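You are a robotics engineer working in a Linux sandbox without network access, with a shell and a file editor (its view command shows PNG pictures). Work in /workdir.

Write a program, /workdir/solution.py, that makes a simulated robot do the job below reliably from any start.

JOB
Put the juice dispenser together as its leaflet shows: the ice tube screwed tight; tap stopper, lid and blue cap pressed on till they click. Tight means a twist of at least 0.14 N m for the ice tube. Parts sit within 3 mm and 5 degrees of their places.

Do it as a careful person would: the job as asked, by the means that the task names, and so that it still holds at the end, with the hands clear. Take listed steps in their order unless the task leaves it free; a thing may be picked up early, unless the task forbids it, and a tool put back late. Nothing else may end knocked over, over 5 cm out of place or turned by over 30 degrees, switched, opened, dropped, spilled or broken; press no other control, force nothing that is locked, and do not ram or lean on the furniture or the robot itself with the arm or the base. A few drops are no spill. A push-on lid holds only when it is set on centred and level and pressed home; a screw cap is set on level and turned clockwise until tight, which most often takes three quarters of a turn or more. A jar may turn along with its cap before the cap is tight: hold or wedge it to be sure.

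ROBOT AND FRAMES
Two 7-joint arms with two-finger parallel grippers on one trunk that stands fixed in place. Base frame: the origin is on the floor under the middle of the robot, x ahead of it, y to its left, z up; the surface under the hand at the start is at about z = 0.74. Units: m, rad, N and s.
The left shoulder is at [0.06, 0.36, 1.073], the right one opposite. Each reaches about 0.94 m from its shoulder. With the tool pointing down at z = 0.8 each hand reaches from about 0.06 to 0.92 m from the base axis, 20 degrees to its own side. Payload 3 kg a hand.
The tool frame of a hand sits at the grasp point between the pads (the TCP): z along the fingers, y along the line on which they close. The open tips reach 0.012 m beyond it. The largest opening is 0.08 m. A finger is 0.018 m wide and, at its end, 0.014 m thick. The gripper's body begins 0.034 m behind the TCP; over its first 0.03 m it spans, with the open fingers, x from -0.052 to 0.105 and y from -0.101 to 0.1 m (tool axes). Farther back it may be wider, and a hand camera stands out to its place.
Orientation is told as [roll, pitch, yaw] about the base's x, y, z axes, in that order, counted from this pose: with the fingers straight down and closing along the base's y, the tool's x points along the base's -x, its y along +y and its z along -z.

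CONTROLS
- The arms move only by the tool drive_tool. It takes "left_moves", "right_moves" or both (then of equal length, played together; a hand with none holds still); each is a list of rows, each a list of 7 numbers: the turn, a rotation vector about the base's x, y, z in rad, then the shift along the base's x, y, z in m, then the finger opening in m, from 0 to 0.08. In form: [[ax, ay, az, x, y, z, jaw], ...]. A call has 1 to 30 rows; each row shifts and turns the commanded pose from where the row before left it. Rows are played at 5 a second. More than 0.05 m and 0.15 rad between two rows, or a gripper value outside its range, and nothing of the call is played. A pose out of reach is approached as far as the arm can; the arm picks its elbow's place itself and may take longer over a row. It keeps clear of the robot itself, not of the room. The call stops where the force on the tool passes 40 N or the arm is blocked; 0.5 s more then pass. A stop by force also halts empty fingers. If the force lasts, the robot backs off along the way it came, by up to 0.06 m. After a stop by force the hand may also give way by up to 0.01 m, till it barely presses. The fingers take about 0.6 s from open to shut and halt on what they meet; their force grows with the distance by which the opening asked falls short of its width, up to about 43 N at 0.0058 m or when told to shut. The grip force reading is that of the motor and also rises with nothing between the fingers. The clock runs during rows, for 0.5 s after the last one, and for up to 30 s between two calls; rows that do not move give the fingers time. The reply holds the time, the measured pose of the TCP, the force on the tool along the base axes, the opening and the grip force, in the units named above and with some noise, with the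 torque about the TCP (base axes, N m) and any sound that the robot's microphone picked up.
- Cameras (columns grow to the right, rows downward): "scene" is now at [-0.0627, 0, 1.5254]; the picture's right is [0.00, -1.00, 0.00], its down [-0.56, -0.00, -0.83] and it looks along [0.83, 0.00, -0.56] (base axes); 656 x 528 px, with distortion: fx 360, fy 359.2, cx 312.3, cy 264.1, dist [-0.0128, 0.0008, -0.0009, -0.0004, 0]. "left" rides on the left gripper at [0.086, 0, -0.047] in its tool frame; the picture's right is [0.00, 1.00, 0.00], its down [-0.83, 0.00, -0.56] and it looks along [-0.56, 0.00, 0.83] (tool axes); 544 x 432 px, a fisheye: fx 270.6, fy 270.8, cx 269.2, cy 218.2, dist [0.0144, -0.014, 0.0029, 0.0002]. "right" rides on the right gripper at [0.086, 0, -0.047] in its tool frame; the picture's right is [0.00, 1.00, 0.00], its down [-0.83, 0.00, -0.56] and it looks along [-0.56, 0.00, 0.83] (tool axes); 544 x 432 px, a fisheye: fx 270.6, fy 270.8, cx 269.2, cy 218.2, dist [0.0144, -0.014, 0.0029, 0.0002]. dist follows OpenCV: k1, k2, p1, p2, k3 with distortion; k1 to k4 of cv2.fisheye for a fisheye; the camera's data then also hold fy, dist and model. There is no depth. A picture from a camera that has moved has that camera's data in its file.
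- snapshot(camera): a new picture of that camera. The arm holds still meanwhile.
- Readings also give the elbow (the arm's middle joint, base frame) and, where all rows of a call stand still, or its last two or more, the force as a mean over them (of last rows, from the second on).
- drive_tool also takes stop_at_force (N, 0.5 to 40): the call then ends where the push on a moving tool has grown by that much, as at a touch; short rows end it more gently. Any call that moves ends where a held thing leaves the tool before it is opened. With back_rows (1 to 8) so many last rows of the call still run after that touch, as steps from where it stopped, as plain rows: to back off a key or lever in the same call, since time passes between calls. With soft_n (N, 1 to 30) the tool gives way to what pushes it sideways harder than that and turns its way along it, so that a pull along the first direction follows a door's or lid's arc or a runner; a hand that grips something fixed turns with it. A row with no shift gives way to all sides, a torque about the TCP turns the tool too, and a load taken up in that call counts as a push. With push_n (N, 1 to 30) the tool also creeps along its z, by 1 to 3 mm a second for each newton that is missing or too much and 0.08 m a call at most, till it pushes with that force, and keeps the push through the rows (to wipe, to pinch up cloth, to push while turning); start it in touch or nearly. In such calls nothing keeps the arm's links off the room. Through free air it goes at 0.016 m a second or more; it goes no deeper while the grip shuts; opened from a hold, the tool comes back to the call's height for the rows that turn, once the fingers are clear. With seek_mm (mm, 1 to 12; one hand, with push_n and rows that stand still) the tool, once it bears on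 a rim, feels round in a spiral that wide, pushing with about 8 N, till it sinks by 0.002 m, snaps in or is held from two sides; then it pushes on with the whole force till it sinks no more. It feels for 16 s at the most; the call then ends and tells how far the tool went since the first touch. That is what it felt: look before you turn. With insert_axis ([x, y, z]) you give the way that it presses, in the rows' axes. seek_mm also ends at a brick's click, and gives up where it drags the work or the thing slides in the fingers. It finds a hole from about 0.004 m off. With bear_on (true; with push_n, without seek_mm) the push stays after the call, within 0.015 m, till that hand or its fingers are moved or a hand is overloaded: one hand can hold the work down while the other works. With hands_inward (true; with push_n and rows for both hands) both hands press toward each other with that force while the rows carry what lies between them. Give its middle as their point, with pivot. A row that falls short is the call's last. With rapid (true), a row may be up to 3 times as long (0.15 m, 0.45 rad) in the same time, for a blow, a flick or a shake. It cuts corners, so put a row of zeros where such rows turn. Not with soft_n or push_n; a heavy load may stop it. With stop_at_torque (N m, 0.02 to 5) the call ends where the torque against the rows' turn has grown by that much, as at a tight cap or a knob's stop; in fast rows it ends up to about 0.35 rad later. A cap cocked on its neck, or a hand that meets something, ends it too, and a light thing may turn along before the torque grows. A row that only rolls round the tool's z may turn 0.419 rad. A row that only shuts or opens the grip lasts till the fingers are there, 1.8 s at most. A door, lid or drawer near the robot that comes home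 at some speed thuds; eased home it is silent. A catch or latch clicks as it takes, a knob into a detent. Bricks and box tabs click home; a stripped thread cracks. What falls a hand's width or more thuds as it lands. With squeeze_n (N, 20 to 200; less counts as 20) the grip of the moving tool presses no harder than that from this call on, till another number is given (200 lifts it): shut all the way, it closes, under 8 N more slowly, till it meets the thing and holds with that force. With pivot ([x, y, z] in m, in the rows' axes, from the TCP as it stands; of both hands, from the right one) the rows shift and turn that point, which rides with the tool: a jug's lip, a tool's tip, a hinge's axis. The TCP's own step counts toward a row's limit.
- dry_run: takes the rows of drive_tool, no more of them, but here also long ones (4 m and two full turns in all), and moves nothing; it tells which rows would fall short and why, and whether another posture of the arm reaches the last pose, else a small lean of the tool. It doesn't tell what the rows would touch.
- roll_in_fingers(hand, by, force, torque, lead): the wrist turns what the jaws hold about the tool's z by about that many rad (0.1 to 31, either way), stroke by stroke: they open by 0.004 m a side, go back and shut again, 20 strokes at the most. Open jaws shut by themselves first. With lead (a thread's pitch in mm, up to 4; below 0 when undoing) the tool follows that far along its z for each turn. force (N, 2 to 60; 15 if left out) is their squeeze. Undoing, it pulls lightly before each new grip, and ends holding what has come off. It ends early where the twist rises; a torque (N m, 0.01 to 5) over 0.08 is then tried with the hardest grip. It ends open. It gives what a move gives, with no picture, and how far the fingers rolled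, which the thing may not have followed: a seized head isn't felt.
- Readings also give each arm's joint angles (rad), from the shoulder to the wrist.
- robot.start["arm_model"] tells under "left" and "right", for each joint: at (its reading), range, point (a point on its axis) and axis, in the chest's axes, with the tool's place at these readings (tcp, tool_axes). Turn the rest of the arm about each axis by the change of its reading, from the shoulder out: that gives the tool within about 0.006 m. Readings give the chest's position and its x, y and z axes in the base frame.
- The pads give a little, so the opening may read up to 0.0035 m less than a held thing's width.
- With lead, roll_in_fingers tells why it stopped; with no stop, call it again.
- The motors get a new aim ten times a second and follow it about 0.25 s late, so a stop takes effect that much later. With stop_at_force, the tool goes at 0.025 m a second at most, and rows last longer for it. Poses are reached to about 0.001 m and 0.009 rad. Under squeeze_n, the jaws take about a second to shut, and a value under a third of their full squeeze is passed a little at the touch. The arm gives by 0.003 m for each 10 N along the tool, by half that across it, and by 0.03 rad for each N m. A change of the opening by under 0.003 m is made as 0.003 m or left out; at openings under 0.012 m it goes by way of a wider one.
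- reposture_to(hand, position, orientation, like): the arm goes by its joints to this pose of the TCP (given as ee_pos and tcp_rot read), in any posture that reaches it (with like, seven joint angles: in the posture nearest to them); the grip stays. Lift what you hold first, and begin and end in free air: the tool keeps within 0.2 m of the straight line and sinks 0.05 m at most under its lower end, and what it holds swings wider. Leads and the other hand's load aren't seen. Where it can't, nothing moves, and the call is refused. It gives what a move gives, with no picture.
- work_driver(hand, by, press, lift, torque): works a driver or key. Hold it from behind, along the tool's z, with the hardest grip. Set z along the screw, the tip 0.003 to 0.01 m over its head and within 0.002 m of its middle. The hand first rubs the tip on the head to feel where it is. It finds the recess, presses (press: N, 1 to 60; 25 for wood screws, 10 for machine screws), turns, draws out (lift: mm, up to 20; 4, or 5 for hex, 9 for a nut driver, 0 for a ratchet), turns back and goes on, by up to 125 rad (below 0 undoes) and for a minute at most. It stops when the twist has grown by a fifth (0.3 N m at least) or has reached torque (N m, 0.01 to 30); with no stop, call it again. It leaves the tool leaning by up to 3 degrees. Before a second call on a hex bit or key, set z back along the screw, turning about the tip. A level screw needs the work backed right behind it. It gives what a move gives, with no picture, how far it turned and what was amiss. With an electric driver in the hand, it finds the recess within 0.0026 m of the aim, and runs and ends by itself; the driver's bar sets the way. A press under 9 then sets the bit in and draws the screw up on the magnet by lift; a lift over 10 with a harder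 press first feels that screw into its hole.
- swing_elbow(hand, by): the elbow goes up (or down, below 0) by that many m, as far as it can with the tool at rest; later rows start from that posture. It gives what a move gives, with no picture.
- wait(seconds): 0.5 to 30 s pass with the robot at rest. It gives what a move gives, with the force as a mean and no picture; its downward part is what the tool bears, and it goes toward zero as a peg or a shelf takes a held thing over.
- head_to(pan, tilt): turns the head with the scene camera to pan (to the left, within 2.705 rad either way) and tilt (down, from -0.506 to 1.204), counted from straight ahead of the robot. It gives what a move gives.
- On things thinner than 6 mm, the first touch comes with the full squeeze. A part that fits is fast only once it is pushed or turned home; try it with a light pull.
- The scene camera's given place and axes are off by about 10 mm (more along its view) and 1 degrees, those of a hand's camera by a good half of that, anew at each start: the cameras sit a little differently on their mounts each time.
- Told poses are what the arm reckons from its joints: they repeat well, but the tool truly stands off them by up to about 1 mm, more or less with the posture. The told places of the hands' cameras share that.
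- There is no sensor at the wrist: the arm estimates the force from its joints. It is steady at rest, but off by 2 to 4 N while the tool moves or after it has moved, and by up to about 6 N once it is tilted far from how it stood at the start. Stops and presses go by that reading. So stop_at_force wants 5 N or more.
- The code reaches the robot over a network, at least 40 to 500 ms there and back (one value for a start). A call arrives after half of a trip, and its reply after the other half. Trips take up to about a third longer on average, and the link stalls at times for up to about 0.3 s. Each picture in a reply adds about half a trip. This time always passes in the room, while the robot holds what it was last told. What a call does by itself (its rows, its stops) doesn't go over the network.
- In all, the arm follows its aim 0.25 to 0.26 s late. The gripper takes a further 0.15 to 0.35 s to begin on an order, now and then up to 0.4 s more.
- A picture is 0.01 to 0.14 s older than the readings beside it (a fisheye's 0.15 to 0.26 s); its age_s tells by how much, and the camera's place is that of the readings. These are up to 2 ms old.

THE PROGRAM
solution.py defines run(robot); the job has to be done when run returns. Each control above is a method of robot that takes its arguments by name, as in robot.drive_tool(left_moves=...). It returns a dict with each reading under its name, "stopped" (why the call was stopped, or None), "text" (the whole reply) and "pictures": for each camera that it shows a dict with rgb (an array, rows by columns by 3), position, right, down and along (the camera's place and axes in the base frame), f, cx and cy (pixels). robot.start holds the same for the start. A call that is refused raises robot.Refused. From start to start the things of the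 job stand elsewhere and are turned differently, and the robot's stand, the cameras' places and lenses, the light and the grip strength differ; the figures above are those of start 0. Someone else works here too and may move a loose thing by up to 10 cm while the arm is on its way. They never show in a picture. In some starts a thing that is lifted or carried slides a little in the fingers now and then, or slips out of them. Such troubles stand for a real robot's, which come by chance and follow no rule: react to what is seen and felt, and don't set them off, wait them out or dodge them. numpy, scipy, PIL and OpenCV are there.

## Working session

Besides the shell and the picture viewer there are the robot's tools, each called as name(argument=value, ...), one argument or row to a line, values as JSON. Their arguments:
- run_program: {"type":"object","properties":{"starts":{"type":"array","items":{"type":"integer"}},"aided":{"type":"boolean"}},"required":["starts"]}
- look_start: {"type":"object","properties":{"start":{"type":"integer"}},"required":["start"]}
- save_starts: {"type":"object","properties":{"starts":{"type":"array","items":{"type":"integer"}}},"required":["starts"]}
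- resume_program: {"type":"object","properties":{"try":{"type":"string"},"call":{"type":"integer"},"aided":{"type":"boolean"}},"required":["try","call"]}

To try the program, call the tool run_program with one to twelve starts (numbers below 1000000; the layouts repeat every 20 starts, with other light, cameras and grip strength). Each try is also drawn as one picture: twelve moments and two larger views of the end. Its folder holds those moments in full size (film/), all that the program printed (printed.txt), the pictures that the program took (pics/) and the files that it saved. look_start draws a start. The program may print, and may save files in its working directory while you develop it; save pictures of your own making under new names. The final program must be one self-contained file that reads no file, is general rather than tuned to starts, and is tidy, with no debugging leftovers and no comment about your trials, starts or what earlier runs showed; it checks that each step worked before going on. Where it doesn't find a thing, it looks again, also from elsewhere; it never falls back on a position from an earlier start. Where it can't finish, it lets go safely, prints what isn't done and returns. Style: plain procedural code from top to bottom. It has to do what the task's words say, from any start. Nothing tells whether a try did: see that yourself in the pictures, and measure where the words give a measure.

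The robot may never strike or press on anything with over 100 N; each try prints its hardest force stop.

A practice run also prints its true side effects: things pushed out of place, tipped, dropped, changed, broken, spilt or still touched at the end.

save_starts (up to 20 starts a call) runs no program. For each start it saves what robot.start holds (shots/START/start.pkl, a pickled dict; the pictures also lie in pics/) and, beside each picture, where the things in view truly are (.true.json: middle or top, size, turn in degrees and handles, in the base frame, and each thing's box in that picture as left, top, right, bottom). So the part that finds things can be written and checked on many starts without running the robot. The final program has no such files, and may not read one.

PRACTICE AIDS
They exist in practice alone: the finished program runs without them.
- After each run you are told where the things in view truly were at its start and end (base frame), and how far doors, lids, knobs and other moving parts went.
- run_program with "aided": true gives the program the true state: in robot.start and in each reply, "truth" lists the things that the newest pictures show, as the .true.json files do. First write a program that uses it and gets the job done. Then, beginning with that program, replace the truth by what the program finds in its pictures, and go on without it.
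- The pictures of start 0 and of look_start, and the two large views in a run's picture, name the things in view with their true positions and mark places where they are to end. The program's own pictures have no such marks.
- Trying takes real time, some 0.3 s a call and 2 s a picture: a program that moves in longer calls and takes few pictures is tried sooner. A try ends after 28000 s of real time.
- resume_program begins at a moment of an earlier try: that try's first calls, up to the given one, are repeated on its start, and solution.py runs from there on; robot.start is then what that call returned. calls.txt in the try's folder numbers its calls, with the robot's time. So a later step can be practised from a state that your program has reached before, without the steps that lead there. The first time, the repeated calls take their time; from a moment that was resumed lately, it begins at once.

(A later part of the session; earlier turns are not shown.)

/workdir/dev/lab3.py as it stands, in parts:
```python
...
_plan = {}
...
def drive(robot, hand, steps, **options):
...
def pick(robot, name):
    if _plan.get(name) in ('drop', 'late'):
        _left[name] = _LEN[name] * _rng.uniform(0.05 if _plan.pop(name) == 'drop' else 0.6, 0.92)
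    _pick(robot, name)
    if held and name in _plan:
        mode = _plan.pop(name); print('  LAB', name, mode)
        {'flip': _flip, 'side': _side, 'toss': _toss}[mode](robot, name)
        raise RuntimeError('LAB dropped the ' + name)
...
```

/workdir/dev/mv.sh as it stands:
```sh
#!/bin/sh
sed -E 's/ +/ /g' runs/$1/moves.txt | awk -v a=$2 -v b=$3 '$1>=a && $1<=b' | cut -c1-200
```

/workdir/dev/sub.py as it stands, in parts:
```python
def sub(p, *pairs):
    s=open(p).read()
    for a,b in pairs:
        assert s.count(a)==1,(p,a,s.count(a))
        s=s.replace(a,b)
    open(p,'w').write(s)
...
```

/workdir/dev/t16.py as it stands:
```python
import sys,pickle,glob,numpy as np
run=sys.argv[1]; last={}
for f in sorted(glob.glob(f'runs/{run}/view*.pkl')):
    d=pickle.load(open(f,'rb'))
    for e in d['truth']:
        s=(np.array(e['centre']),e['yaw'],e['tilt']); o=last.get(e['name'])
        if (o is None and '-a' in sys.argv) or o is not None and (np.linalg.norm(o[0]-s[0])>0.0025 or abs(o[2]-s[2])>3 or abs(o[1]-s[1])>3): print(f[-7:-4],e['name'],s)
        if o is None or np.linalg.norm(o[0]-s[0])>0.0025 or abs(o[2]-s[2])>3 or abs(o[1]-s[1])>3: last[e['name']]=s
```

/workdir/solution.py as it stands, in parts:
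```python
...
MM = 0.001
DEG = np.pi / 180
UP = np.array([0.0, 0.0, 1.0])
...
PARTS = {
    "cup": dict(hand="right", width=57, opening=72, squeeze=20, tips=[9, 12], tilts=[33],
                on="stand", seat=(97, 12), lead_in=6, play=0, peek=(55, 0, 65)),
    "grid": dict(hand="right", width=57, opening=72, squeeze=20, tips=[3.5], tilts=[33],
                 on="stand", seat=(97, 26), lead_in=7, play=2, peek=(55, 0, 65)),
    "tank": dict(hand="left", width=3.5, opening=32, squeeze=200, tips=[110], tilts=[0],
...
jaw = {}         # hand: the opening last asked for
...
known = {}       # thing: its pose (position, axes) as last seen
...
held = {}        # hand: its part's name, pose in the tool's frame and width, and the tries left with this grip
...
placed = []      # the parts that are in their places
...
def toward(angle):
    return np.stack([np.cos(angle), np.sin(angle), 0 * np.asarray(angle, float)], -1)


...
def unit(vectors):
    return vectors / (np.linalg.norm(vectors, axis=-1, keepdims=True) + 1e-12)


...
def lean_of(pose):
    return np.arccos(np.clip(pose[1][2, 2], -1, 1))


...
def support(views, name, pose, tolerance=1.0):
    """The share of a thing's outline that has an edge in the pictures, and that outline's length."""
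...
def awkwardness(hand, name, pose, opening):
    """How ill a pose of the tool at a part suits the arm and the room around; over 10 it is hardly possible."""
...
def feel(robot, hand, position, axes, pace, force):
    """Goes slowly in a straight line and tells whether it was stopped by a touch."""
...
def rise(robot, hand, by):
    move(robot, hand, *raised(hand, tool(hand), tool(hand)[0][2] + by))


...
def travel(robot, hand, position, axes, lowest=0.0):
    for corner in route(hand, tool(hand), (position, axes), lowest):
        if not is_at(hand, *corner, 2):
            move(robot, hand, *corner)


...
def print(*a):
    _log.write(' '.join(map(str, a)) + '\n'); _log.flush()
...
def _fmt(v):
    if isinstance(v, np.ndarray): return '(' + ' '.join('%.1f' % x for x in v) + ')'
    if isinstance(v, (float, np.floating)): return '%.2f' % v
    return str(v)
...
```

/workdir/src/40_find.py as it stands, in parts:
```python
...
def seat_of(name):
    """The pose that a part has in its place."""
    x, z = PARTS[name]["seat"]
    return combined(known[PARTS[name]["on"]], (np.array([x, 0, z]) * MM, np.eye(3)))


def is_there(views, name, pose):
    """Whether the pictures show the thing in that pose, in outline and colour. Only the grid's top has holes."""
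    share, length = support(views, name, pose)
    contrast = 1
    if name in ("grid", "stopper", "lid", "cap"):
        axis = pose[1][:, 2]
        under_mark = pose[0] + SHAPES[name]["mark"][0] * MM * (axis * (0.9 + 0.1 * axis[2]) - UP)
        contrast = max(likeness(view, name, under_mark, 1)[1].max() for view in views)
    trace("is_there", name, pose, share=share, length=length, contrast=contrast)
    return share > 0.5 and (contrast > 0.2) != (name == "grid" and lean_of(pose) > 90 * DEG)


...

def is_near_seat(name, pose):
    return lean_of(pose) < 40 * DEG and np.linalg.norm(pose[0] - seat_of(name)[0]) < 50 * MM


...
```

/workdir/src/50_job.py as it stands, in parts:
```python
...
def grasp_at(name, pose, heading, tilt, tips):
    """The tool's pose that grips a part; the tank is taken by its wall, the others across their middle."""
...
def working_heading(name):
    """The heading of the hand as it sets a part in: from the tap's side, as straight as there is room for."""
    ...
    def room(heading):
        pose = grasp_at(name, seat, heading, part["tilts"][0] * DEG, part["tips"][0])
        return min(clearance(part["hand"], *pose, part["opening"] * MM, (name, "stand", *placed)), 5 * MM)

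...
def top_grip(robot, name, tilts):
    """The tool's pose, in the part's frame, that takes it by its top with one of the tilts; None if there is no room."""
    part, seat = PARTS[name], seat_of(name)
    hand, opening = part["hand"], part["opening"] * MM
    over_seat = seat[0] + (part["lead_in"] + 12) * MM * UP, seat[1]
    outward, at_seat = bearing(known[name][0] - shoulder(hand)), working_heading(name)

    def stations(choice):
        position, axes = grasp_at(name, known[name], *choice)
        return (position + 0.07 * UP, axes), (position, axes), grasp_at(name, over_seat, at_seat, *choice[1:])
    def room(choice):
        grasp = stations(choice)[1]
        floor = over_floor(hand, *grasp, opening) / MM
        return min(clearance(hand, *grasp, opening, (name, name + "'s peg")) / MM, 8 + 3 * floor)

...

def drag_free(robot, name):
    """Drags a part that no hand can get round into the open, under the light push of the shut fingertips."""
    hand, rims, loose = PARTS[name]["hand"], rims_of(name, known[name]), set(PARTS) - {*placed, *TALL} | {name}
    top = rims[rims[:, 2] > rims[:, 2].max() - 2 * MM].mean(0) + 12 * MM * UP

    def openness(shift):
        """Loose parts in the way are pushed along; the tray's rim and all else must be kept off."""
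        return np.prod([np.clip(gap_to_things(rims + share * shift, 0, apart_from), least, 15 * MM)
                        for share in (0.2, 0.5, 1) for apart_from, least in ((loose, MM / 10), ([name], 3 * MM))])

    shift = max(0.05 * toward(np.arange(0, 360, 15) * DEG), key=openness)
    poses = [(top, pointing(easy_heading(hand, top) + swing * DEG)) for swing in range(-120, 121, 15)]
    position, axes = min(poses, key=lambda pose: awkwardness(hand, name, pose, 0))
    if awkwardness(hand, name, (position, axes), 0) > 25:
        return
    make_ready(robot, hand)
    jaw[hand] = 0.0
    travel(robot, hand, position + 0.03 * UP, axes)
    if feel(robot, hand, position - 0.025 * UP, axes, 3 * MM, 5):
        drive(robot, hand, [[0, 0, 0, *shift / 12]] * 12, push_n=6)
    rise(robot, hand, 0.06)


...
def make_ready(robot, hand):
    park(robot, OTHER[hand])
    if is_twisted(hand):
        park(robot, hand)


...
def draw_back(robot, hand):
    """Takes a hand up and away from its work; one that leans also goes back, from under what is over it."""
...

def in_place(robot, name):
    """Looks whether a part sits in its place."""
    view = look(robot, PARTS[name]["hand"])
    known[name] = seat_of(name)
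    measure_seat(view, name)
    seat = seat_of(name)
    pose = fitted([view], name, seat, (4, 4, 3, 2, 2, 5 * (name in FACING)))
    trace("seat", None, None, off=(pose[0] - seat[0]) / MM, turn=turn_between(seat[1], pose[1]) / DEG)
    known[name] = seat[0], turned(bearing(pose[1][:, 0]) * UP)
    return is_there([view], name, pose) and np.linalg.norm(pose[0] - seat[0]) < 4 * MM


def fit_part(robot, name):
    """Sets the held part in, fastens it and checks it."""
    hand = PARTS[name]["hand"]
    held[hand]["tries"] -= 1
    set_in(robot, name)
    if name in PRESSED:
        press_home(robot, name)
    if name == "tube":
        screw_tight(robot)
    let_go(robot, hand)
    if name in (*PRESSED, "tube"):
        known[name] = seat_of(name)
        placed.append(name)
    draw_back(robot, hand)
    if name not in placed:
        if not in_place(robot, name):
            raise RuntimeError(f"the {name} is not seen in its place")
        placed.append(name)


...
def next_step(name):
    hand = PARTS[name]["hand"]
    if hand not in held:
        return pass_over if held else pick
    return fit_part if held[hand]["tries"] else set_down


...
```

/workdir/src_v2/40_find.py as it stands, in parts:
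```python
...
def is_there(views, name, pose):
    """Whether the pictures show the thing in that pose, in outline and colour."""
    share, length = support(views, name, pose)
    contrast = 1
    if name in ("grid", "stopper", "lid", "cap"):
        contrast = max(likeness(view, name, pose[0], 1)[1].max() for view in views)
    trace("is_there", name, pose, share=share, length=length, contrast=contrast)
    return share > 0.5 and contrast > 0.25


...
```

```bash
cd /workdir && cat dev/final.py dev/mk.sh dev/tr.sh && python3 dev/final.py && sh dev/tr.sh 034_start256 "= grid" 220 | grep -v "is_there\|^\[view" | head -60
```

```text
import glob, re, py_compile
text = ''.join(open(p).read() for p in sorted(glob.glob('/workdir/src/*.py')))
lines = [l for l in text.split('\n') if not re.match(r'\s*trace\(', l)]
text = '\n'.join(lines)
text = re.sub(r'\n+(# -{20,})', r'\n\n\n\1', text)
open('/workdir/solution.py', 'w').write(text)
py_compile.compile('/workdir/solution.py', doraise=True)
for i, l in enumerate(text.split('\n'), 1):
    if len(l) > 120: print('LONG', i, len(l), l.strip()[:70])
    if 'trace' in l: print('TRACE', i, l)
print(len(text.split('\n')), 'lines')
#!/bin/sh
cd /workdir; cat src/*.py dev/log.py > solution.py; python3 -m py_compile solution.py
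#!/bin/sh
# usage: tr.sh run from-pattern
sed -n "/$2/,\$p" runs/$1/trace.txt | grep -v "^  File\|^    [a-z~^]\|every row is in reach" | sed -E 's/the force on the tool changed by as much.*/touch>/; s/ (length|contrast)=[0-9.]+//g' | cut -c1-${3:-170}
LONG 1112 121 """The tool's pose, in the part's frame, that takes it by its top with
1541 lines
  ===== grid 
  grasp  how=(-73.4 33.0 3.5) room=16.10 reach=-344.41
  shut  opening=56.60
  LAB lets go of grid row 8 of 13
  LAB at (380.9 16.6 843.1) seat (423.4 96.5 766.1)
Trouble: the right hand was stopped: LAB left the tool
  resting grid ERR(-0.0 -0.7 0.6) tilt 0.5/0 share=0.83 lean=0.45
  grasp  how=(50.0 0.0 3.5) room=8.99 reach=-281.78
  shut  opening=56.60
  grip grid ERR(-0.0 0.3 0.4) tilt 0.8/0 share=0.85 shift=(-1.1 -1.0 3.8) turn=(-0.7 -0.3 -0.4)
    <call 126 drive_tool t=244.5: stopped in row 12 (right hand): touch>
  set down grid ERR(-1.1 -0.3 -46.3) tilt 0.1/0 proud=(0.3 -0.5 -0.2)
  grasp  how=(-73.4 33.0 3.5) room=16.10 reach=-344.41
  shut  opening=56.40
  grip grid ERR(-0.9 -0.2 0.4) tilt 0.5/0 share=0.76 shift=(0.4 -0.5 -0.5) turn=(0.0 -0.5 0.1)
  grip grid ERR(-1.4 -2.3 -0.3) tilt 5.6/3 share=0.70 shift=(3.1 -1.0 1.0) turn=(0.3 5.7 -0.2)
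    <call 146 drive_tool t=273.9: stopped in row 7 (right hand): touch>
  lowered  touched=True proud=(0.9 0.4 2.5) heard=[]
  seat  off=(5.3 1.3 -3.6) turn=(-1.8 0.9 -0.0)
Trouble: the grid is not seen in its place
  resting grid ERR(-0.3 -0.2 0.4) tilt 6.9/9 share=0.93 lean=6.89
  grasp  how=(27.4 33.0 3.5) room=8.17 reach=-302.80
  shut  opening=56.80
  grip grid ERR(-1.7 -1.1 15.2) tilt 0.4/46 share=0.39 shift=(-4.0 -0.6 -14.3) turn=(0.3 0.5 0.4)
    <call 187 drive_tool t=360.4: stopped in row 2 (right hand): touch>
Trouble: the right hand was stopped: stopped in row 2 (right hand): touch>
    <call 192 drive_tool t=369.2: heard: thud, thud>
  grip grid ERR(-3.7 -3.6 17.5) tilt 0.4/14 share=0.43 shift=(0.1 -1.2 0.4) turn=(0.2 -0.7 -0.3)
  grip grid ERR(-4.3 -4.4 6.5) tilt 2.3/14 share=0.45 shift=(7.3 -0.6 9.6) turn=(-0.7 2.1 -0.4)
    <call 202 drive_tool t=387.2: stopped in row 8 (right hand): touch>
  lowered  touched=True proud=(-0.1 -0.3 -1.5) heard=['heard: thud, thud']
  seat  off=(-3.7 1.0 -4.0) turn=(0.3 1.5 0.0)
Trouble: the grid is not seen in its place
  resting grid ERR(-5.4 -6.9 14.5) tilt 35.3/0 share=0.73 lean=35.33
  grasp  how=(60.5 0.0 3.5) room=2.94 reach=-285.08
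Trouble: the grid is not where it was
  resting grid ERR(-0.9 -0.1 1.2) share=0.88 lean=0.00
  grasp  how=(41.4 33.0 3.5) room=3.41 reach=-289.65
  found grid ERR(-10.3 -10.6 2.6) score=0.98 share=0.65
  grasp  how=(41.5 33.0 3.5) room=4.37 reach=-302.94
    <call 259 drive_tool t=524.0: stopped in row 1 (right hand): the held thing left the tool; the commanded pose is now the measured one>
  shut  opening=47.90
Trouble: the fingers did not close on the grid
  resting grid ERR(-0.7 -0.6 1.0) share=0.89 lean=0.00
  grasp  how=(51.6 33.0 3.5) room=1.50 reach=-291.50
  found grid ERR(-7.1 -12.7 1.8) score=0.99 share=0.64
  grasp  how=(11.4 33.0 3.5) room=-1.41 reach=-274.10
  shut  opening=66.50
Trouble: the fingers did not close on the grid
  resting grid ERR(-3.9 -7.3 7.0) share=0.75 lean=0.00
  grasp  how=(11.3 33.0 3.5) room=1.03 reach=-271.52
  shut  opening=0.00
Trouble: the fingers did not close on the grid
  resting grid ERR(-0.0 -0.7 1.9) share=0.86 lean=0.00
Not done: grid, tank, stopper, tube, lid, cap.
  END dispenser stand (482.0 118.0 808.0) yaw -69.0 tilt 0 [0.74, 0.877]
  END drip cup (92.0 -704.0 10.0) yaw -66.0 tilt 0 [0.0, 0.02]
  END drip grid (428.0 94.0 757.0) yaw 123.0 tilt 0 [0.752, 0.763]
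  END dispenser tank (497.0 436.0 811.0) yaw -90.0 tilt 0 [0.744, 0.879]
  END tap stopper (477.0 -149.0 759.0) yaw -90.0 tilt 0 [0.744, 0.775]
```

```bash
cd /workdir && python3 dev/t16.py 034_start256 | grep -v bottle | head -40; sh dev/mv.sh 034_start256 136 156; for r in runs/032_*; do sed -n '/= grid/,/= tank/p' $r/trace.txt | grep "lowered\|seat \|grip grid" | cut -c1-150; echo; done
```

```text
012 dispenser stand (array([0.481, 0.118, 0.808]), -69.0, 0)
014 drip cup (array([0.371, 0.077, 0.827]), -34.0, 1)
015 drip cup (array([0.422, 0.097, 0.778]), -34.0, 0)
016 drip cup (array([0.422, 0.096, 0.762]), -34.0, 0)
018 drip grid (array([0.375, 0.016, 0.745]), 12.0, 0)
023 drip grid (array([ 0.411, -0.185,  0.82 ]), 30.0, 0)
024 drip grid (array([ 0.409, -0.186,  0.773]), 31.0, 0)
025 drip grid (array([0.373, 0.077, 0.836]), 124.0, 0)
026 drip grid (array([0.424, 0.097, 0.786]), 123.0, 3)
027 drip grid (array([0.427, 0.099, 0.775]), 123.0, 9)
033 drip grid (array([0.37 , 0.076, 0.836]), 120.0, 46)
034 drip cup (array([ 0.092, -0.704,  0.01 ]), -66.0, 0)
034 drip grid (array([0.378, 0.079, 0.82 ]), 122.0, 14)
035 drip grid (array([0.428, 0.1  , 0.77 ]), 122.0, 14)
036 drip grid (array([0.428, 0.1  , 0.757]), 122.0, 0)
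048 drip grid (array([0.426, 0.102, 0.757]), 120.0, 0)
059 drip grid (array([0.428, 0.094, 0.757]), 123.0, 0)
136 drive r t=259.7 (408.8 -185.8 786.7) rot(0.0 -32.8 -73.1) open 56.4 grip 17 F(0.3 -1.8 1.6) M[ 0.42 0.01 -0.04] q[-1.04 -1.09 2.01 2.54 0.91 0.7 1.44] {'squeeze_n': 20}
137 drive r t=260.9 (408.7 -185.8 822.2) rot(0.0 -32.8 -73.2) open 56.4 grip 16 F(2.5 -1.0 0.0) M[ 0.17 0.13 -0.3 ] q[-0.97 -1.07 1.9 2.57 0.84 0.76 1.44] {}
138 drive r t=264.2 (372.1 77.5 849.4) rot(-0.1 -32.9 20.9) open 56.4 grip 17 F(2.0 -1.4 -0.8) M[ 0.14 0. -0.19] q[-1.21 -0.56 2.38 2.48 0.59 -0.14 0.36] {}
141 drive r t=266.8 (392.9 85.1 801.5) rot(0.2 -32.4 20.7) open 56.4 grip 18 F(0.1 -1.5 -2.6) M[ 0.15 -0.19 0.16] q[-1.47 -0.66 2.59 2.39 0.53 -0.22 0.39] {}
142 drive r t=269.3 (424.0 96.6 800.9) rot(0.1 -32.4 20.7) open 56.3 grip 19 F(0.2 -0.9 -0.2) M[-0.05 -0.11 -0.04] q[-1.54 -0.7 2.61 2.3 0.49 -0.19 0.37] {'stop_at_force': 15}
145 drive r t=271.9 (423.5 97.4 797.1) rot(0.1 -37.6 20.7) open 56.3 grip 19 F(0.1 -1.7 -1.8) M[ 0.11 -0.09 0.07] q[-1.51 -0.76 2.6 2.31 0.52 -0.3 0.4 ] {}
146 drive r t=273.9 (424.7 98.0 789.3) rot(0.3 -38.0 20.5) open 56.3 grip 18 F(1.1 -1.0 -0.8) M[ 0.05 0.14 -0.08] q[-1.52 -0.78 2.61 2.3 0.52 -0.32 0.42] {'stop_at_force': 6}
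147 drive r t=275.2 (424.6 98.1 789.4) rot(0.3 -38.0 20.5) open 72.2 grip 0 F(1.3 -1.1 -1.0) M[ 0.06 0.15 -0.06] q[-1.53 -0.78 2.61 2.3 0.51 -0.32 0.42] {}
148 drive r t=276.0 (424.2 97.8 814.2) rot(0.3 -37.9 20.5) open 72.2 grip 0 F(1.1 -0.6 -0.8) M[-0.07 0.12 -0.1 ] q[-1.47 -0.72 2.56 2.33 0.52 -0.28 0.4 ] {}
149 drive r t=277.0 (389.9 84.7 819.3) rot(0.4 -38.0 20.5) open 72.2 grip 0 F(0.1 -0.6 -0.1) M[ 0.02 0.08 -0.13] q[-1.36 -0.68 2.52 2.42 0.57 -0.3 0.41] {}
150 drive r t=278.0 (390.1 84.5 870.0) rot(0.4 -37.9 20.5) open 72.2 grip 0 F(0.5 -0.6 0.0) M[-0.09 0.22 -0.14] q[-1.17 -0.59 2.32 2.46 0.61 -0.19 0.35] {}
154 drive r t=282.1 (389.9 84.7 895.0) rot(0.4 -37.9 20.5) open 72.2 grip 0 F(1.6 -0.7 -1.3) M[ 0.05 0.02 -0.18] q[-1.05 -0.56 2.2 2.48 0.62 -0.13 0.33] {}
155 drive r t=282.9 (356.4 71.9 899.9) rot(0.2 -38.5 20.5) open 72.2 grip 0 F(2.0 -0.9 0.6) M[ 0.06 0.15 -0.02] q[-0.87 -0.56 2.09 2.57 0.67 -0.13 0.36] {}
156 drive r t=284.1 (354.6 71.4 949.3) rot(0.4 -37.9 20.5) open 72.2 grip 0 F(1.5 -2.0 -0.2) M[ 0.1 -0.08 -0.07] q[-0.59 -0.56 1.79 2.58 0.67 0.02 0.33] {}
  grip grid ERR(-0.1 0.4 1.1) tilt 0.8/0 share=0.78 shift=(-0.9 -0.5 0.0) turn=(-0.1 -1.0 0.0)
  grip grid ERR(1.1 -0.1 0.5) tilt 0.3/1 share=0.78 shift=(-0.0 0.3 0.4) turn=(0.1 0.4 0.3)
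  lowered  touched=True proud=(0.0 0.5 3.8) heard=[]
  seat  off=(0.0 -0.0 0.2) turn=(0.3 -0.5 0.0)

  grip grid ERR(-0.1 -0.3 -0.1) tilt 0.3/0 share=0.77 shift=(-0.0 -0.3 -0.7) turn=(0.0 0.3 -0.1)
  grip grid ERR(-1.1 -0.3 -0.3) tilt 0.6/0 share=0.72 shift=(0.2 0.2 -0.4) turn=(0.2 -0.3 0.2)
  lowered  touched=True proud=(-0.4 0.1 3.1) heard=[]
  seat  off=(0.4 0.3 -0.0) turn=(-0.1 -0.5 -0.0)

  grip grid ERR(-0.2 -0.1 -1.1) tilt 0.1/0 share=0.84 shift=(0.7 0.9 0.2) turn=(-0.1 0.1 0.0)
  grip grid ERR(0.3 -0.4 -1.2) tilt 0.2/0 share=0.83 shift=(0.1 -0.4 -0.0) turn=(0.0 0.0 0.0)
  lowered  touched=True proud=(-0.1 -0.2 1.5) heard=[]
  seat  off=(-0.5 1.4 -1.0) turn=(0.3 -0.5 0.0)

  grip grid ERR(0.2 -0.0 -0.5) tilt 0.8/0 share=0.82 shift=(-0.2 -0.9 0.1) turn=(0.1 -0.9 -0.3)
  grip grid ERR(0.8 -0.0 -0.0) tilt 0.3/1 share=0.82 shift=(0.0 0.0 -0.3) turn=(0.1 -0.2 -0.1)
  lowered  touched=True proud=(-0.1 1.2 3.4) heard=[]
  seat  off=(0.3 -0.4 -0.3) turn=(-0.0 -0.5 0.0)

  grip grid ERR(3.0 1.9 -2.0) tilt 0.3/1 share=0.76 shift=(1.7 -0.3 7.7) turn=(-0.1 0.4 -0.3)
  grip grid ERR(-1.8 -1.2 -0.6) tilt 1.9/1 share=0.71 shift=(0.2 -0.7 2.0) turn=(1.5 -1.0 -0.6)
  grip grid ERR(-2.1 -1.5 -0.3) tilt 0.5/1 share=0.69 shift=(0.4 0.2 -0.6) turn=(-0.2 -0.1 -0.0)
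  lowered  touched=True proud=(-0.5 -0.6 0.2) heard=[]
  seat  off=(1.8 1.5 -1.1) turn=(0.2 -0.7 -0.0)

  grip grid ERR(0.9 0.5 -1.3) tilt 1.8/0 share=0.76 shift=(-0.0 -0.1 0.1) turn=(0.1 -1.4 -0.1)
  grip grid ERR(1.3 0.6 -1.6) tilt 0.2/1 share=0.69 shift=(-0.1 0.1 0.2) turn=(0.3 0.2 -0.1)
  lowered  touched=True proud=(-0.3 0.6 3.0) heard=[]
  seat  off=(-1.4 1.3 -1.7) turn=(0.1 -0.7 -0.0)

  grip grid ERR(0.1 0.0 1.1) tilt 1.0/0 share=0.73 shift=(0.1 0.4 -0.0) turn=(-0.0 -0.7 0.0)
  grip grid ERR(0.6 -0.3 0.3) tilt 0.5/1 share=0.72 shift=(-0.5 -0.4 0.5) turn=(0.2 -0.2 -0.3)
  lowered  touched=True proud=(0.1 -0.2 1.9) heard=[]
  seat  off=(-0.8 -0.4 0.1) turn=(0.1 -0.5 -0.0)

  grip grid ERR(-1.2 0.1 -1.5) tilt 1.3/0 share=0.79 shift=(0.0 1.2 0.4) turn=(0.0 -1.2 0.0)
  grip grid ERR(-0.5 0.7 -1.0) tilt 0.2/1 share=0.79 shift=(-0.6 -0.2 0.4) turn=(-0.1 -0.2 -0.2)
  lowered  touched=True proud=(0.4 -0.1 1.8) heard=[]
  seat  off=(-0.8 -0.2 -0.9) turn=(0.1 -0.6 0.0)

  grip grid ERR(0.9 -0.8 1.1) tilt 1.4/0 share=0.71 shift=(-0.6 -0.5 -0.3) turn=(-0.1 -1.5 -0.2)
  grip grid ERR(0.8 -1.2 -0.0) tilt 0.3/2 share=0.72 shift=(0.4 -0.1 -0.2) turn=(0.1 0.1 -0.0)
  lowered  touched=True proud=(-0.1 -0.1 2.1) heard=[]
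  seat  off=(-0.1 -0.5 -0.1) turn=(-0.4 -1.0 0.0)

  grip grid ERR(0.6 -0.2 0.6) tilt 0.9/0 share=0.80 shift=(0.1 0.7 -0.4) turn=(0.2 -0.9 0.1)
  grip grid ERR(-0.9 -1.2 0.4) tilt 0.3/1 share=0.79 shift=(0.8 -0.1 -0.6) turn=(0.0 0.1 -0.2)
  lowered  touched=True proud=(-0.2 0.1 3.6) heard=[]
  seat  off=(0.1 -1.1 0.3) turn=(0.0 -0.2 0.0)

  grip grid ERR(-0.3 -0.2 -0.4) tilt 0.8/0 share=0.73 shift=(-0.1 -0.6 0.4) turn=(-0.1 -1.1 -0.1)
  grip grid ERR(0.1 -0.8 -0.3) tilt 0.3/1 share=0.82 shift=(0.3 -0.4 -0.3) turn=(0.2 0.0 -0.3)
  lowered  touched=True proud=(-0.5 0.2 1.5) heard=[]
  seat  off=(-1.4 -0.4 -0.8) turn=(0.3 -0.4 0.0)

  grip grid ERR(-2.6 1.0 -0.7) tilt 0.2/1 share=0.60 shift=(-0.0 1.6 -0.5) turn=(0.3 0.2 0.2)
  grip grid ERR(-2.2 0.1 0.1) tilt 1.1/1 share=0.64 shift=(-0.1 -0.2 0.3) turn=(0.1 0.7 -0.1)
  lowered  touched=True proud=(0.0 0.2 2.7) heard=[]
  seat  off=(1.2 0.3 -0.1) turn=(0.1 -0.7 -0.0)
```

```bash
cd /workdir && cat dev/lab3.py dev/mk3.sh dev/log.py dev/sub.py
```

```text
# ---- lab: knocks parts over once, after their first pick
_pick = pick
_plan = {}
def _flip(robot, name):
    r, h, w, _, _ = SPARE_GRIPS[name]
    park(robot, 'left'); park(robot, 'right')
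    measure_grip(look(robot, 'right'))
    heading = bearing(-held['right']['pose'][1][0])
    back = {'cup': 6, 'grid': 11, 'cap': 5, 'stopper': 0, 'lid': 0}[name]
    y = toward(heading); z = UP
    grip = (r * y + (h - back) * UP) * MM, np.column_stack([np.cross(y, z), y, z])
    offer = np.array(OFFER_AT), Rotation.from_euler('xyz', OFFER_TURN).as_matrix() @ FINGERS_DOWN
    p, a = combined(combined(offer, inverse(grip)), inverse(held['right']['pose']))
    swing_arm(robot, 'right', p, Rotation.from_matrix(a @ FINGERS_DOWN).as_euler('xyz'), PASSING['right'])
    set_jaw(robot, 'left', (w + 16) * MM)
    swing_arm(robot, 'left', offer[0] + [0, 0.12, 0], OFFER_TURN, PASSING['left'])
    move(robot, 'left', *combined(known[name], (grip[0] - 0.03 * UP, grip[1])))
    close_on(robot, 'left', name, grip, w, 0)
    let_go(robot, 'right')
    move(robot, 'right', tool('right')[0] + 0.08 * known[name][1][:, 2], tool('right')[1])
    park(robot, 'right'); park(robot, 'left')
    top = rims_of(name)[:, 2].max()
    spot = home['lid' if name in ('lid', 'cap') else 'cup'][0] + (top + 0.002) * UP
    poses = [combined((spot, turned(t * DEG * UP) @ turned([np.pi, 0, 0])), grip) for t in range(0, 360, 10)]
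    p, a = min(poses, key=lambda q: awkwardness('left', name, q, (w + 16) * MM))
    travel(robot, 'left', p + 0.04 * UP, a); feel(robot, 'left', p, a, 4 * MM, 6)
    let_go(robot, 'left'); rise(robot, 'left', 0.08)
def _side(robot, name):
    hand = PARTS[name]['hand']
    if name == 'tube':
        travel(robot, hand, known['tank tray'][0] + [-0.05, -0.03, 0.148], pointing(0.2, -28 * DEG), 0.93)
    elif name == 'tank':
        h = _rng.uniform(-1.2, 0.3); t = _rng.choice([-1, 1]) * 48 * DEG
        a = pointing(h, t); p = known['tank tray'][0] + [-0.03, 0.0, 0]
        low = rims_of(name, combined((p, a), held[hand]['pose']))
        travel(robot, hand, p - (low.mean(0) - p) * [1, 1, 0] + (p[2] + 0.012 - low[:, 2].min()) * UP, a, 0.93)
    else:
        spot = home['lid' if name == 'cap' else 'cup'][0]
        travel(robot, hand, spot + [0.01, -0.01, 0.027 if name == 'stopper' else 0.045], pointing(-0.7, (-50 if name == 'stopper' else -57) * DEG), 0.86)
    set_jaw(robot, hand, 0.075)
    if name == 'tank': rise(robot, hand, 0.1)
_drive = drive
_left = {}
_LEN = dict(cup=0.33, grid=0.42, tank=0.6, stopper=0.5, tube=0.68, lid=0.68, cap=0.7)
def drive(robot, hand, steps, **options):
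    name = held[hand]['name'] if hand in held else None
    if name in _left and len(steps):
        cum = np.cumsum(np.linalg.norm(np.array(steps)[:, 3:], axis=1))
        if cum[-1] > _left[name]:
            k = int(np.argmax(cum > _left.pop(name))); print('  LAB lets go of', name, 'row', k, 'of', len(steps))
            rows = [[*map(float, s), 0.0 if i < max(k - 1, 0) else 0.08] for i, s in enumerate(list(steps[:k + 2]) + [np.zeros(6)] * 2)]
            noted(robot.drive_tool(**{hand + '_moves': rows[-30:]}))
            print('  LAB at', _fmt(tool(hand)[0] / MM), 'seat', _fmt(seat_of(name)[0] / MM))
            return 'LAB left the tool'
        _left[name] -= cum[-1]
    return _drive(robot, hand, steps, **options)
def _toss(robot, name):
    hand = PARTS[name]['hand']; p, a = tool(hand)
    travel(robot, hand, p + 0.03 * toward(_rng.uniform(0, 7)) + 0.03 * UP, a @ turned([0, _rng.uniform(-0.3, 0.5), 0]))
    set_jaw(robot, hand, 0.08)
def pick(robot, name):
    if _plan.get(name) in ('drop', 'late'):
        _left[name] = _LEN[name] * _rng.uniform(0.05 if _plan.pop(name) == 'drop' else 0.6, 0.92)
    _pick(robot, name)
    if held and name in _plan:
        mode = _plan.pop(name); print('  LAB', name, mode)
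        {'flip': _flip, 'side': _side, 'toss': _toss}[mode](robot, name)
        raise RuntimeError('LAB dropped the ' + name)
_skipped = set()
_see = see_through
def see_through(robot, name):
    if _plan.get('stop') == name: return False
    if name == 'cup' and not _plan: _init(robot)
    return True if _plan.get(name) == 'skip' else _see(robot, name)
def _init(robot):
    global _rng
    seed = int(abs(np.sum(robot.start['left_ee_pos']) + np.sum(robot.start['right_ee_pos']) + robot.start['pictures']['scene']['rgb'].mean()) * 1e4)
    _rng = np.random.default_rng(seed); _plan.update(PLAN[seed % len(PLAN)], done=1); print('  PLAN', _plan)
#!/bin/sh
( cat src/*.py dev/log.py; echo "PLAN = $1"; cat dev/lab3.py ) > solution.py


# ---- development logging
import pickle as _pickle, copy as _copy, traceback as _tb
_views = []
_look = look
_truth = {}
_TN={'stand':'dispenser stand','cup':'drip cup','grid':'drip grid','tank':'dispenser tank','stopper':'tap stopper','tube':'ice tube','lid':'dispenser lid','cap':'ice tube cap','parts tray':'dispenser parts tray','tank tray':'dispenser tank tray'}
_log = open('trace.txt', 'w')
def print(*a):
    _log.write(' '.join(map(str, a)) + '\n'); _log.flush()
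def look(robot, camera):
    snap = robot.snapshot
    got = {}
    class P:
        def wait(self, **k): return robot.wait(**k)
        def snapshot(self, **k):
            got.update(snap(**k)); return got
    view = _look(P(), camera)
    t = got.get('truth') or []
    for e in t: _truth[e['name']] = e
    d = {k: v for k, v in view.items() if k not in ('image', 'grain', 'rgb')}
    d.update(png=cv2.imencode('.png', view['rgb'][:, :, ::-1])[1], truth=t, known=_copy.deepcopy(known), held=_copy.deepcopy(held), mount=_copy.deepcopy(mount), table=dict(table), clock=readings['clock'], told=got['pictures'][camera]['position'])
    _pickle.dump(d, open('view%03d.pkl' % len(_views), 'wb'))
    print('[view %d %s t=%.0f call %d]' % (len(_views), camera, readings['clock'], _calls[0]))
    _views.append(1)
    return view
def _fmt(v):
    if isinstance(v, np.ndarray): return '(' + ' '.join('%.1f' % x for x in v) + ')'
    if isinstance(v, (float, np.floating)): return '%.2f' % v
    return str(v)
def trace(tag, name, pose, **k):
    s = '  ' + tag + ' ' + (name or '')
    t = _truth.get(_TN.get(name))
    if t and pose is not None:
        a = np.radians(t['yaw'] - 90); c = np.array([*t['centre'][:2], t['foot_top_z'][0]])
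        mid = pose[0] + pose[1] @ np.array([{'stand': 0.035, 'tank': 0.0235}.get(name, 0), 0, t['size'][2] / 2])
        s += ' ERR' + _fmt((mid - t['centre']) / MM)
        if name in FACING: s += ' yaw %.1f' % (wrapped(bearing(pose[1][:, 0]) - a) / DEG)
        tilt = np.degrees(np.arccos(min(1, pose[1][2, 2])))
        if tilt > 0.05 or t['tilt']: s += ' tilt %.1f/%s' % (tilt, t['tilt'])
    elif pose is not None: s += ' at' + _fmt(pose[0] / MM)
    print(s + ' ' + ' '.join(a + '=' + _fmt(b) for a, b in k.items()))
_calls = [0]
_cl = open('moves.txt', 'w')
_run = run
def run(robot):
    class W:
        start = robot.start
        Refused = robot.Refused
        def __getattr__(self, n):
            f = getattr(robot, n)
            def g(**k):
                r = f(**k); _calls[0] += 1
                if 'clock' in r and n not in ('wait', 'snapshot', 'dry_run'):
                    h = k.get('hand') or ('left' if 'left_moves' in k else 'right')
                    _cl.write('%d %s %s t=%.1f %s rot%s open %.1f grip %.0f F%s M%s q%s %s\n' % (_calls[0], n[:5], h[0], r['clock'], _fmt(np.array(r[h + '_ee_pos']) / MM), _fmt(np.degrees(r[h + '_tcp_rot'])), r[h + '_opening'] / MM, r[h + '_grip_force'], _fmt(np.array(r[h + '_wrist_force'])), np.round(r[h + '_moment'], 2), np.round(r[h + '_joint angles'], 2), {a: b for a, b in k.items() if 'moves' not in a and a != 'hand'})); _cl.flush()
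                odd = [l for l in r.get('text', '').split('\n') if l.startswith(('stopped', 'heard')) or 'short' in l]
                if odd and n != 'dry_run': print('    <call %d %s t=%s: %s>' % (_calls[0], n, r.get('clock'), ' | '.join(odd)[:230]))
                return r
            return g
    try:
        _run(W())
    except Exception:
        print(_tb.format_exc()[-900:])
    try:
        t = robot.snapshot(camera='scene').get('truth') or []
        for e in t:
            if e['name'] in _TN.values() and 'tray' not in e['name']: print('  END', e['name'], _fmt(np.array(e['centre']) / MM), 'yaw', e['yaw'], 'tilt', e['tilt'], e['foot_top_z'])
    except Exception: pass
    import builtins
    builtins.print(''.join(l for l in open('trace.txt') if not l.startswith((' ', '[', '='))) [-600:])
def sub(p, *pairs):
    s=open(p).read()
    for a,b in pairs:
        assert s.count(a)==1,(p,a,s.count(a))
        s=s.replace(a,b)
    open(p,'w').write(s)
def between(p, a, b, new):
    s=open(p).read(); i=s.index(a); j=s.index(b,i) if b else len(s)
    open(p,'w').write(s[:i]+new+s[j:])
```

```bash
cd /workdir && cp -r src src_v4 && cat > /tmp/e.py <<'EOF'
exec(open('dev/sub.py').read())
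sub('src/40_find.py',
('''    """Whether the pictures show the thing in that pose, in outline and colour. Only the grid's top has holes."""
    share, length = support(views, name, pose)
    contrast = 1
''','''    """Whether the pictures show the thing in that pose, in outline and colour."""
    share, length = support(views, name, pose)
    contrast = 1
'''),
('''    return share > 0.5 and (contrast > 0.2) != (name == "grid" and lean_of(pose) > 90 * DEG)
''','''    if name == "grid" and lean_of(pose) > 90 * DEG:  # its underside shows no holes, and so looks like the cup
        return share > 0.5 and contrast < 0.2 and np.linalg.norm((pose[0] - known["cup"][0])[:2]) > 30 * MM
    return share > 0.5 and contrast > 0.2
'''))
sub('src/50_job.py',
('''    """The tool's pose, in the part's frame, that takes it by its top with one of the tilts; None if there is no room."""''',
 '''    """The tool's pose, in the part's frame, that takes it by its top with one of the tilts; None without room."""'''),
('''def drag_free(robot, name):
    """Drags a part that no hand can get round into the open, under the light push of the shut fingertips."""
''','''def drag(robot, hand, position, axes, shift):
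    """Sets the shut fingertips on a part and shifts it under a light push."""
    make_ready(robot, hand)
    jaw[hand] = 0.0
    travel(robot, hand, position + 0.03 * UP, axes)
    if feel(robot, hand, position - 0.025 * UP, axes, 3 * MM, 5):
        drive(robot, hand, [[0, 0, 0, *shift / 12]] * 12, push_n=6, insert_axis=[0, 0, -1])
    draw_back(robot, hand)


def drag_free(robot, name):
    """Drags a part that no hand can get round into the open."""
'''),
('''    position, axes = min(poses, key=lambda pose: awkwardness(hand, name, pose, 0))
    if awkwardness(hand, name, (position, axes), 0) > 25:
        return
    make_ready(robot, hand)
    jaw[hand] = 0.0
    travel(robot, hand, position + 0.03 * UP, axes)
    if feel(robot, hand, position - 0.025 * UP, axes, 3 * MM, 5):
        drive(robot, hand, [[0, 0, 0, *shift / 12]] * 12, push_n=6)
    rise(robot, hand, 0.06)
''','''    pose = min(poses, key=lambda each: awkwardness(hand, name, each, 0))
    if awkwardness(hand, name, pose, 0) < 25:
        drag(robot, hand, *pose, shift)
'''),
('''def in_place(robot, name):
    """Looks whether a part sits in its place."""
''','''def confirm(robot, name):
    """Counts a part as placed if a picture shows it in its place."""
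'''),
('''    return is_there([view], name, pose) and np.linalg.norm(pose[0] - seat[0]) < 4 * MM
''','''    if not is_there([view], name, pose) or np.linalg.norm(pose[0] - seat[0]) > 4 * MM:
        raise RuntimeError(f"the {name} is not seen in its place")
    placed.append(name)


def nudge_in(robot, name):
    """Drags the grid, which lies askew on the cup, toward its place so that it drops in."""
    part, position = PARTS[name], known[name][0]
    off = (seat_of(name)[0] - position) * [1, 1, 0]
    pose = grasp_at(name, (position, np.eye(3)), working_heading(name), part["tilts"][0] * DEG, 11)
    drag(robot, part["hand"], *pose, off + 2 * MM * unit(off))
    confirm(robot, name)
'''),
('''    if name not in placed:
        if not in_place(robot, name):
            raise RuntimeError(f"the {name} is not seen in its place")
        placed.append(name)
''','''    if name not in placed:
        confirm(robot, name)
'''),
('''    if hand not in held:
        return pass_over if held else pick
    return fit_part if held[hand]["tries"] else set_down
''','''    if held:
        return pass_over if hand not in held else fit_part if held[hand]["tries"] else set_down
    is_on_cup = name == "grid" and name in known and is_near_seat(name, known[name], 25)
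    return nudge_in if is_on_cup else pick
'''))
sub('src/40_find.py',
('''def is_near_seat(name, pose):
    return lean_of(pose) < 40 * DEG and np.linalg.norm(pose[0] - seat_of(name)[0]) < 50 * MM
''','''def is_near_seat(name, pose, millimetres=50):
    return lean_of(pose) < 40 * DEG and np.linalg.norm(pose[0] - seat_of(name)[0]) < millimetres * MM
'''))
s=open('dev/lab3.py').read()
s=s.replace('''_skipped = set()''','''_tos = tool_over_seat
_bias = {}
def tool_over_seat(name, heading, height):
    p, a = _tos(name, heading, height)
    return p + _bias.get(name, 0), a
_fit = fit_part
def fit_part(robot, name):
    if name in _off:
        _off.discard(name); _bias[name] = _rng.uniform(4.5, 8) * MM * toward(_rng.uniform(0, 7)); print('  LAB bias', _fmt(_bias[name] / MM))
        pl = PARTS[name]['play']; PARTS[name]['play'] = 9
        try: _fit(robot, name)
        finally: _bias.clear(); PARTS[name]['play'] = pl
    else: _fit(robot, name)
_off = set()
_skipped = set()''')
s=s.replace('''def pick(robot, name):
    if _plan.get(name) in''','''def pick(robot, name):
    if _plan.get(name) == 'off': _off.add(name); _plan.pop(name)
    if _plan.get(name) in''')
open('dev/lab3.py','w').write(s)
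EOF
python3 /tmp/e.py && sh dev/mk3.sh "[dict(grid='off',stop='tank'), dict(cup='off',grid='off',stop='tank')]" && python3 -m py_compile solution.py
```

```text
(no output)
```

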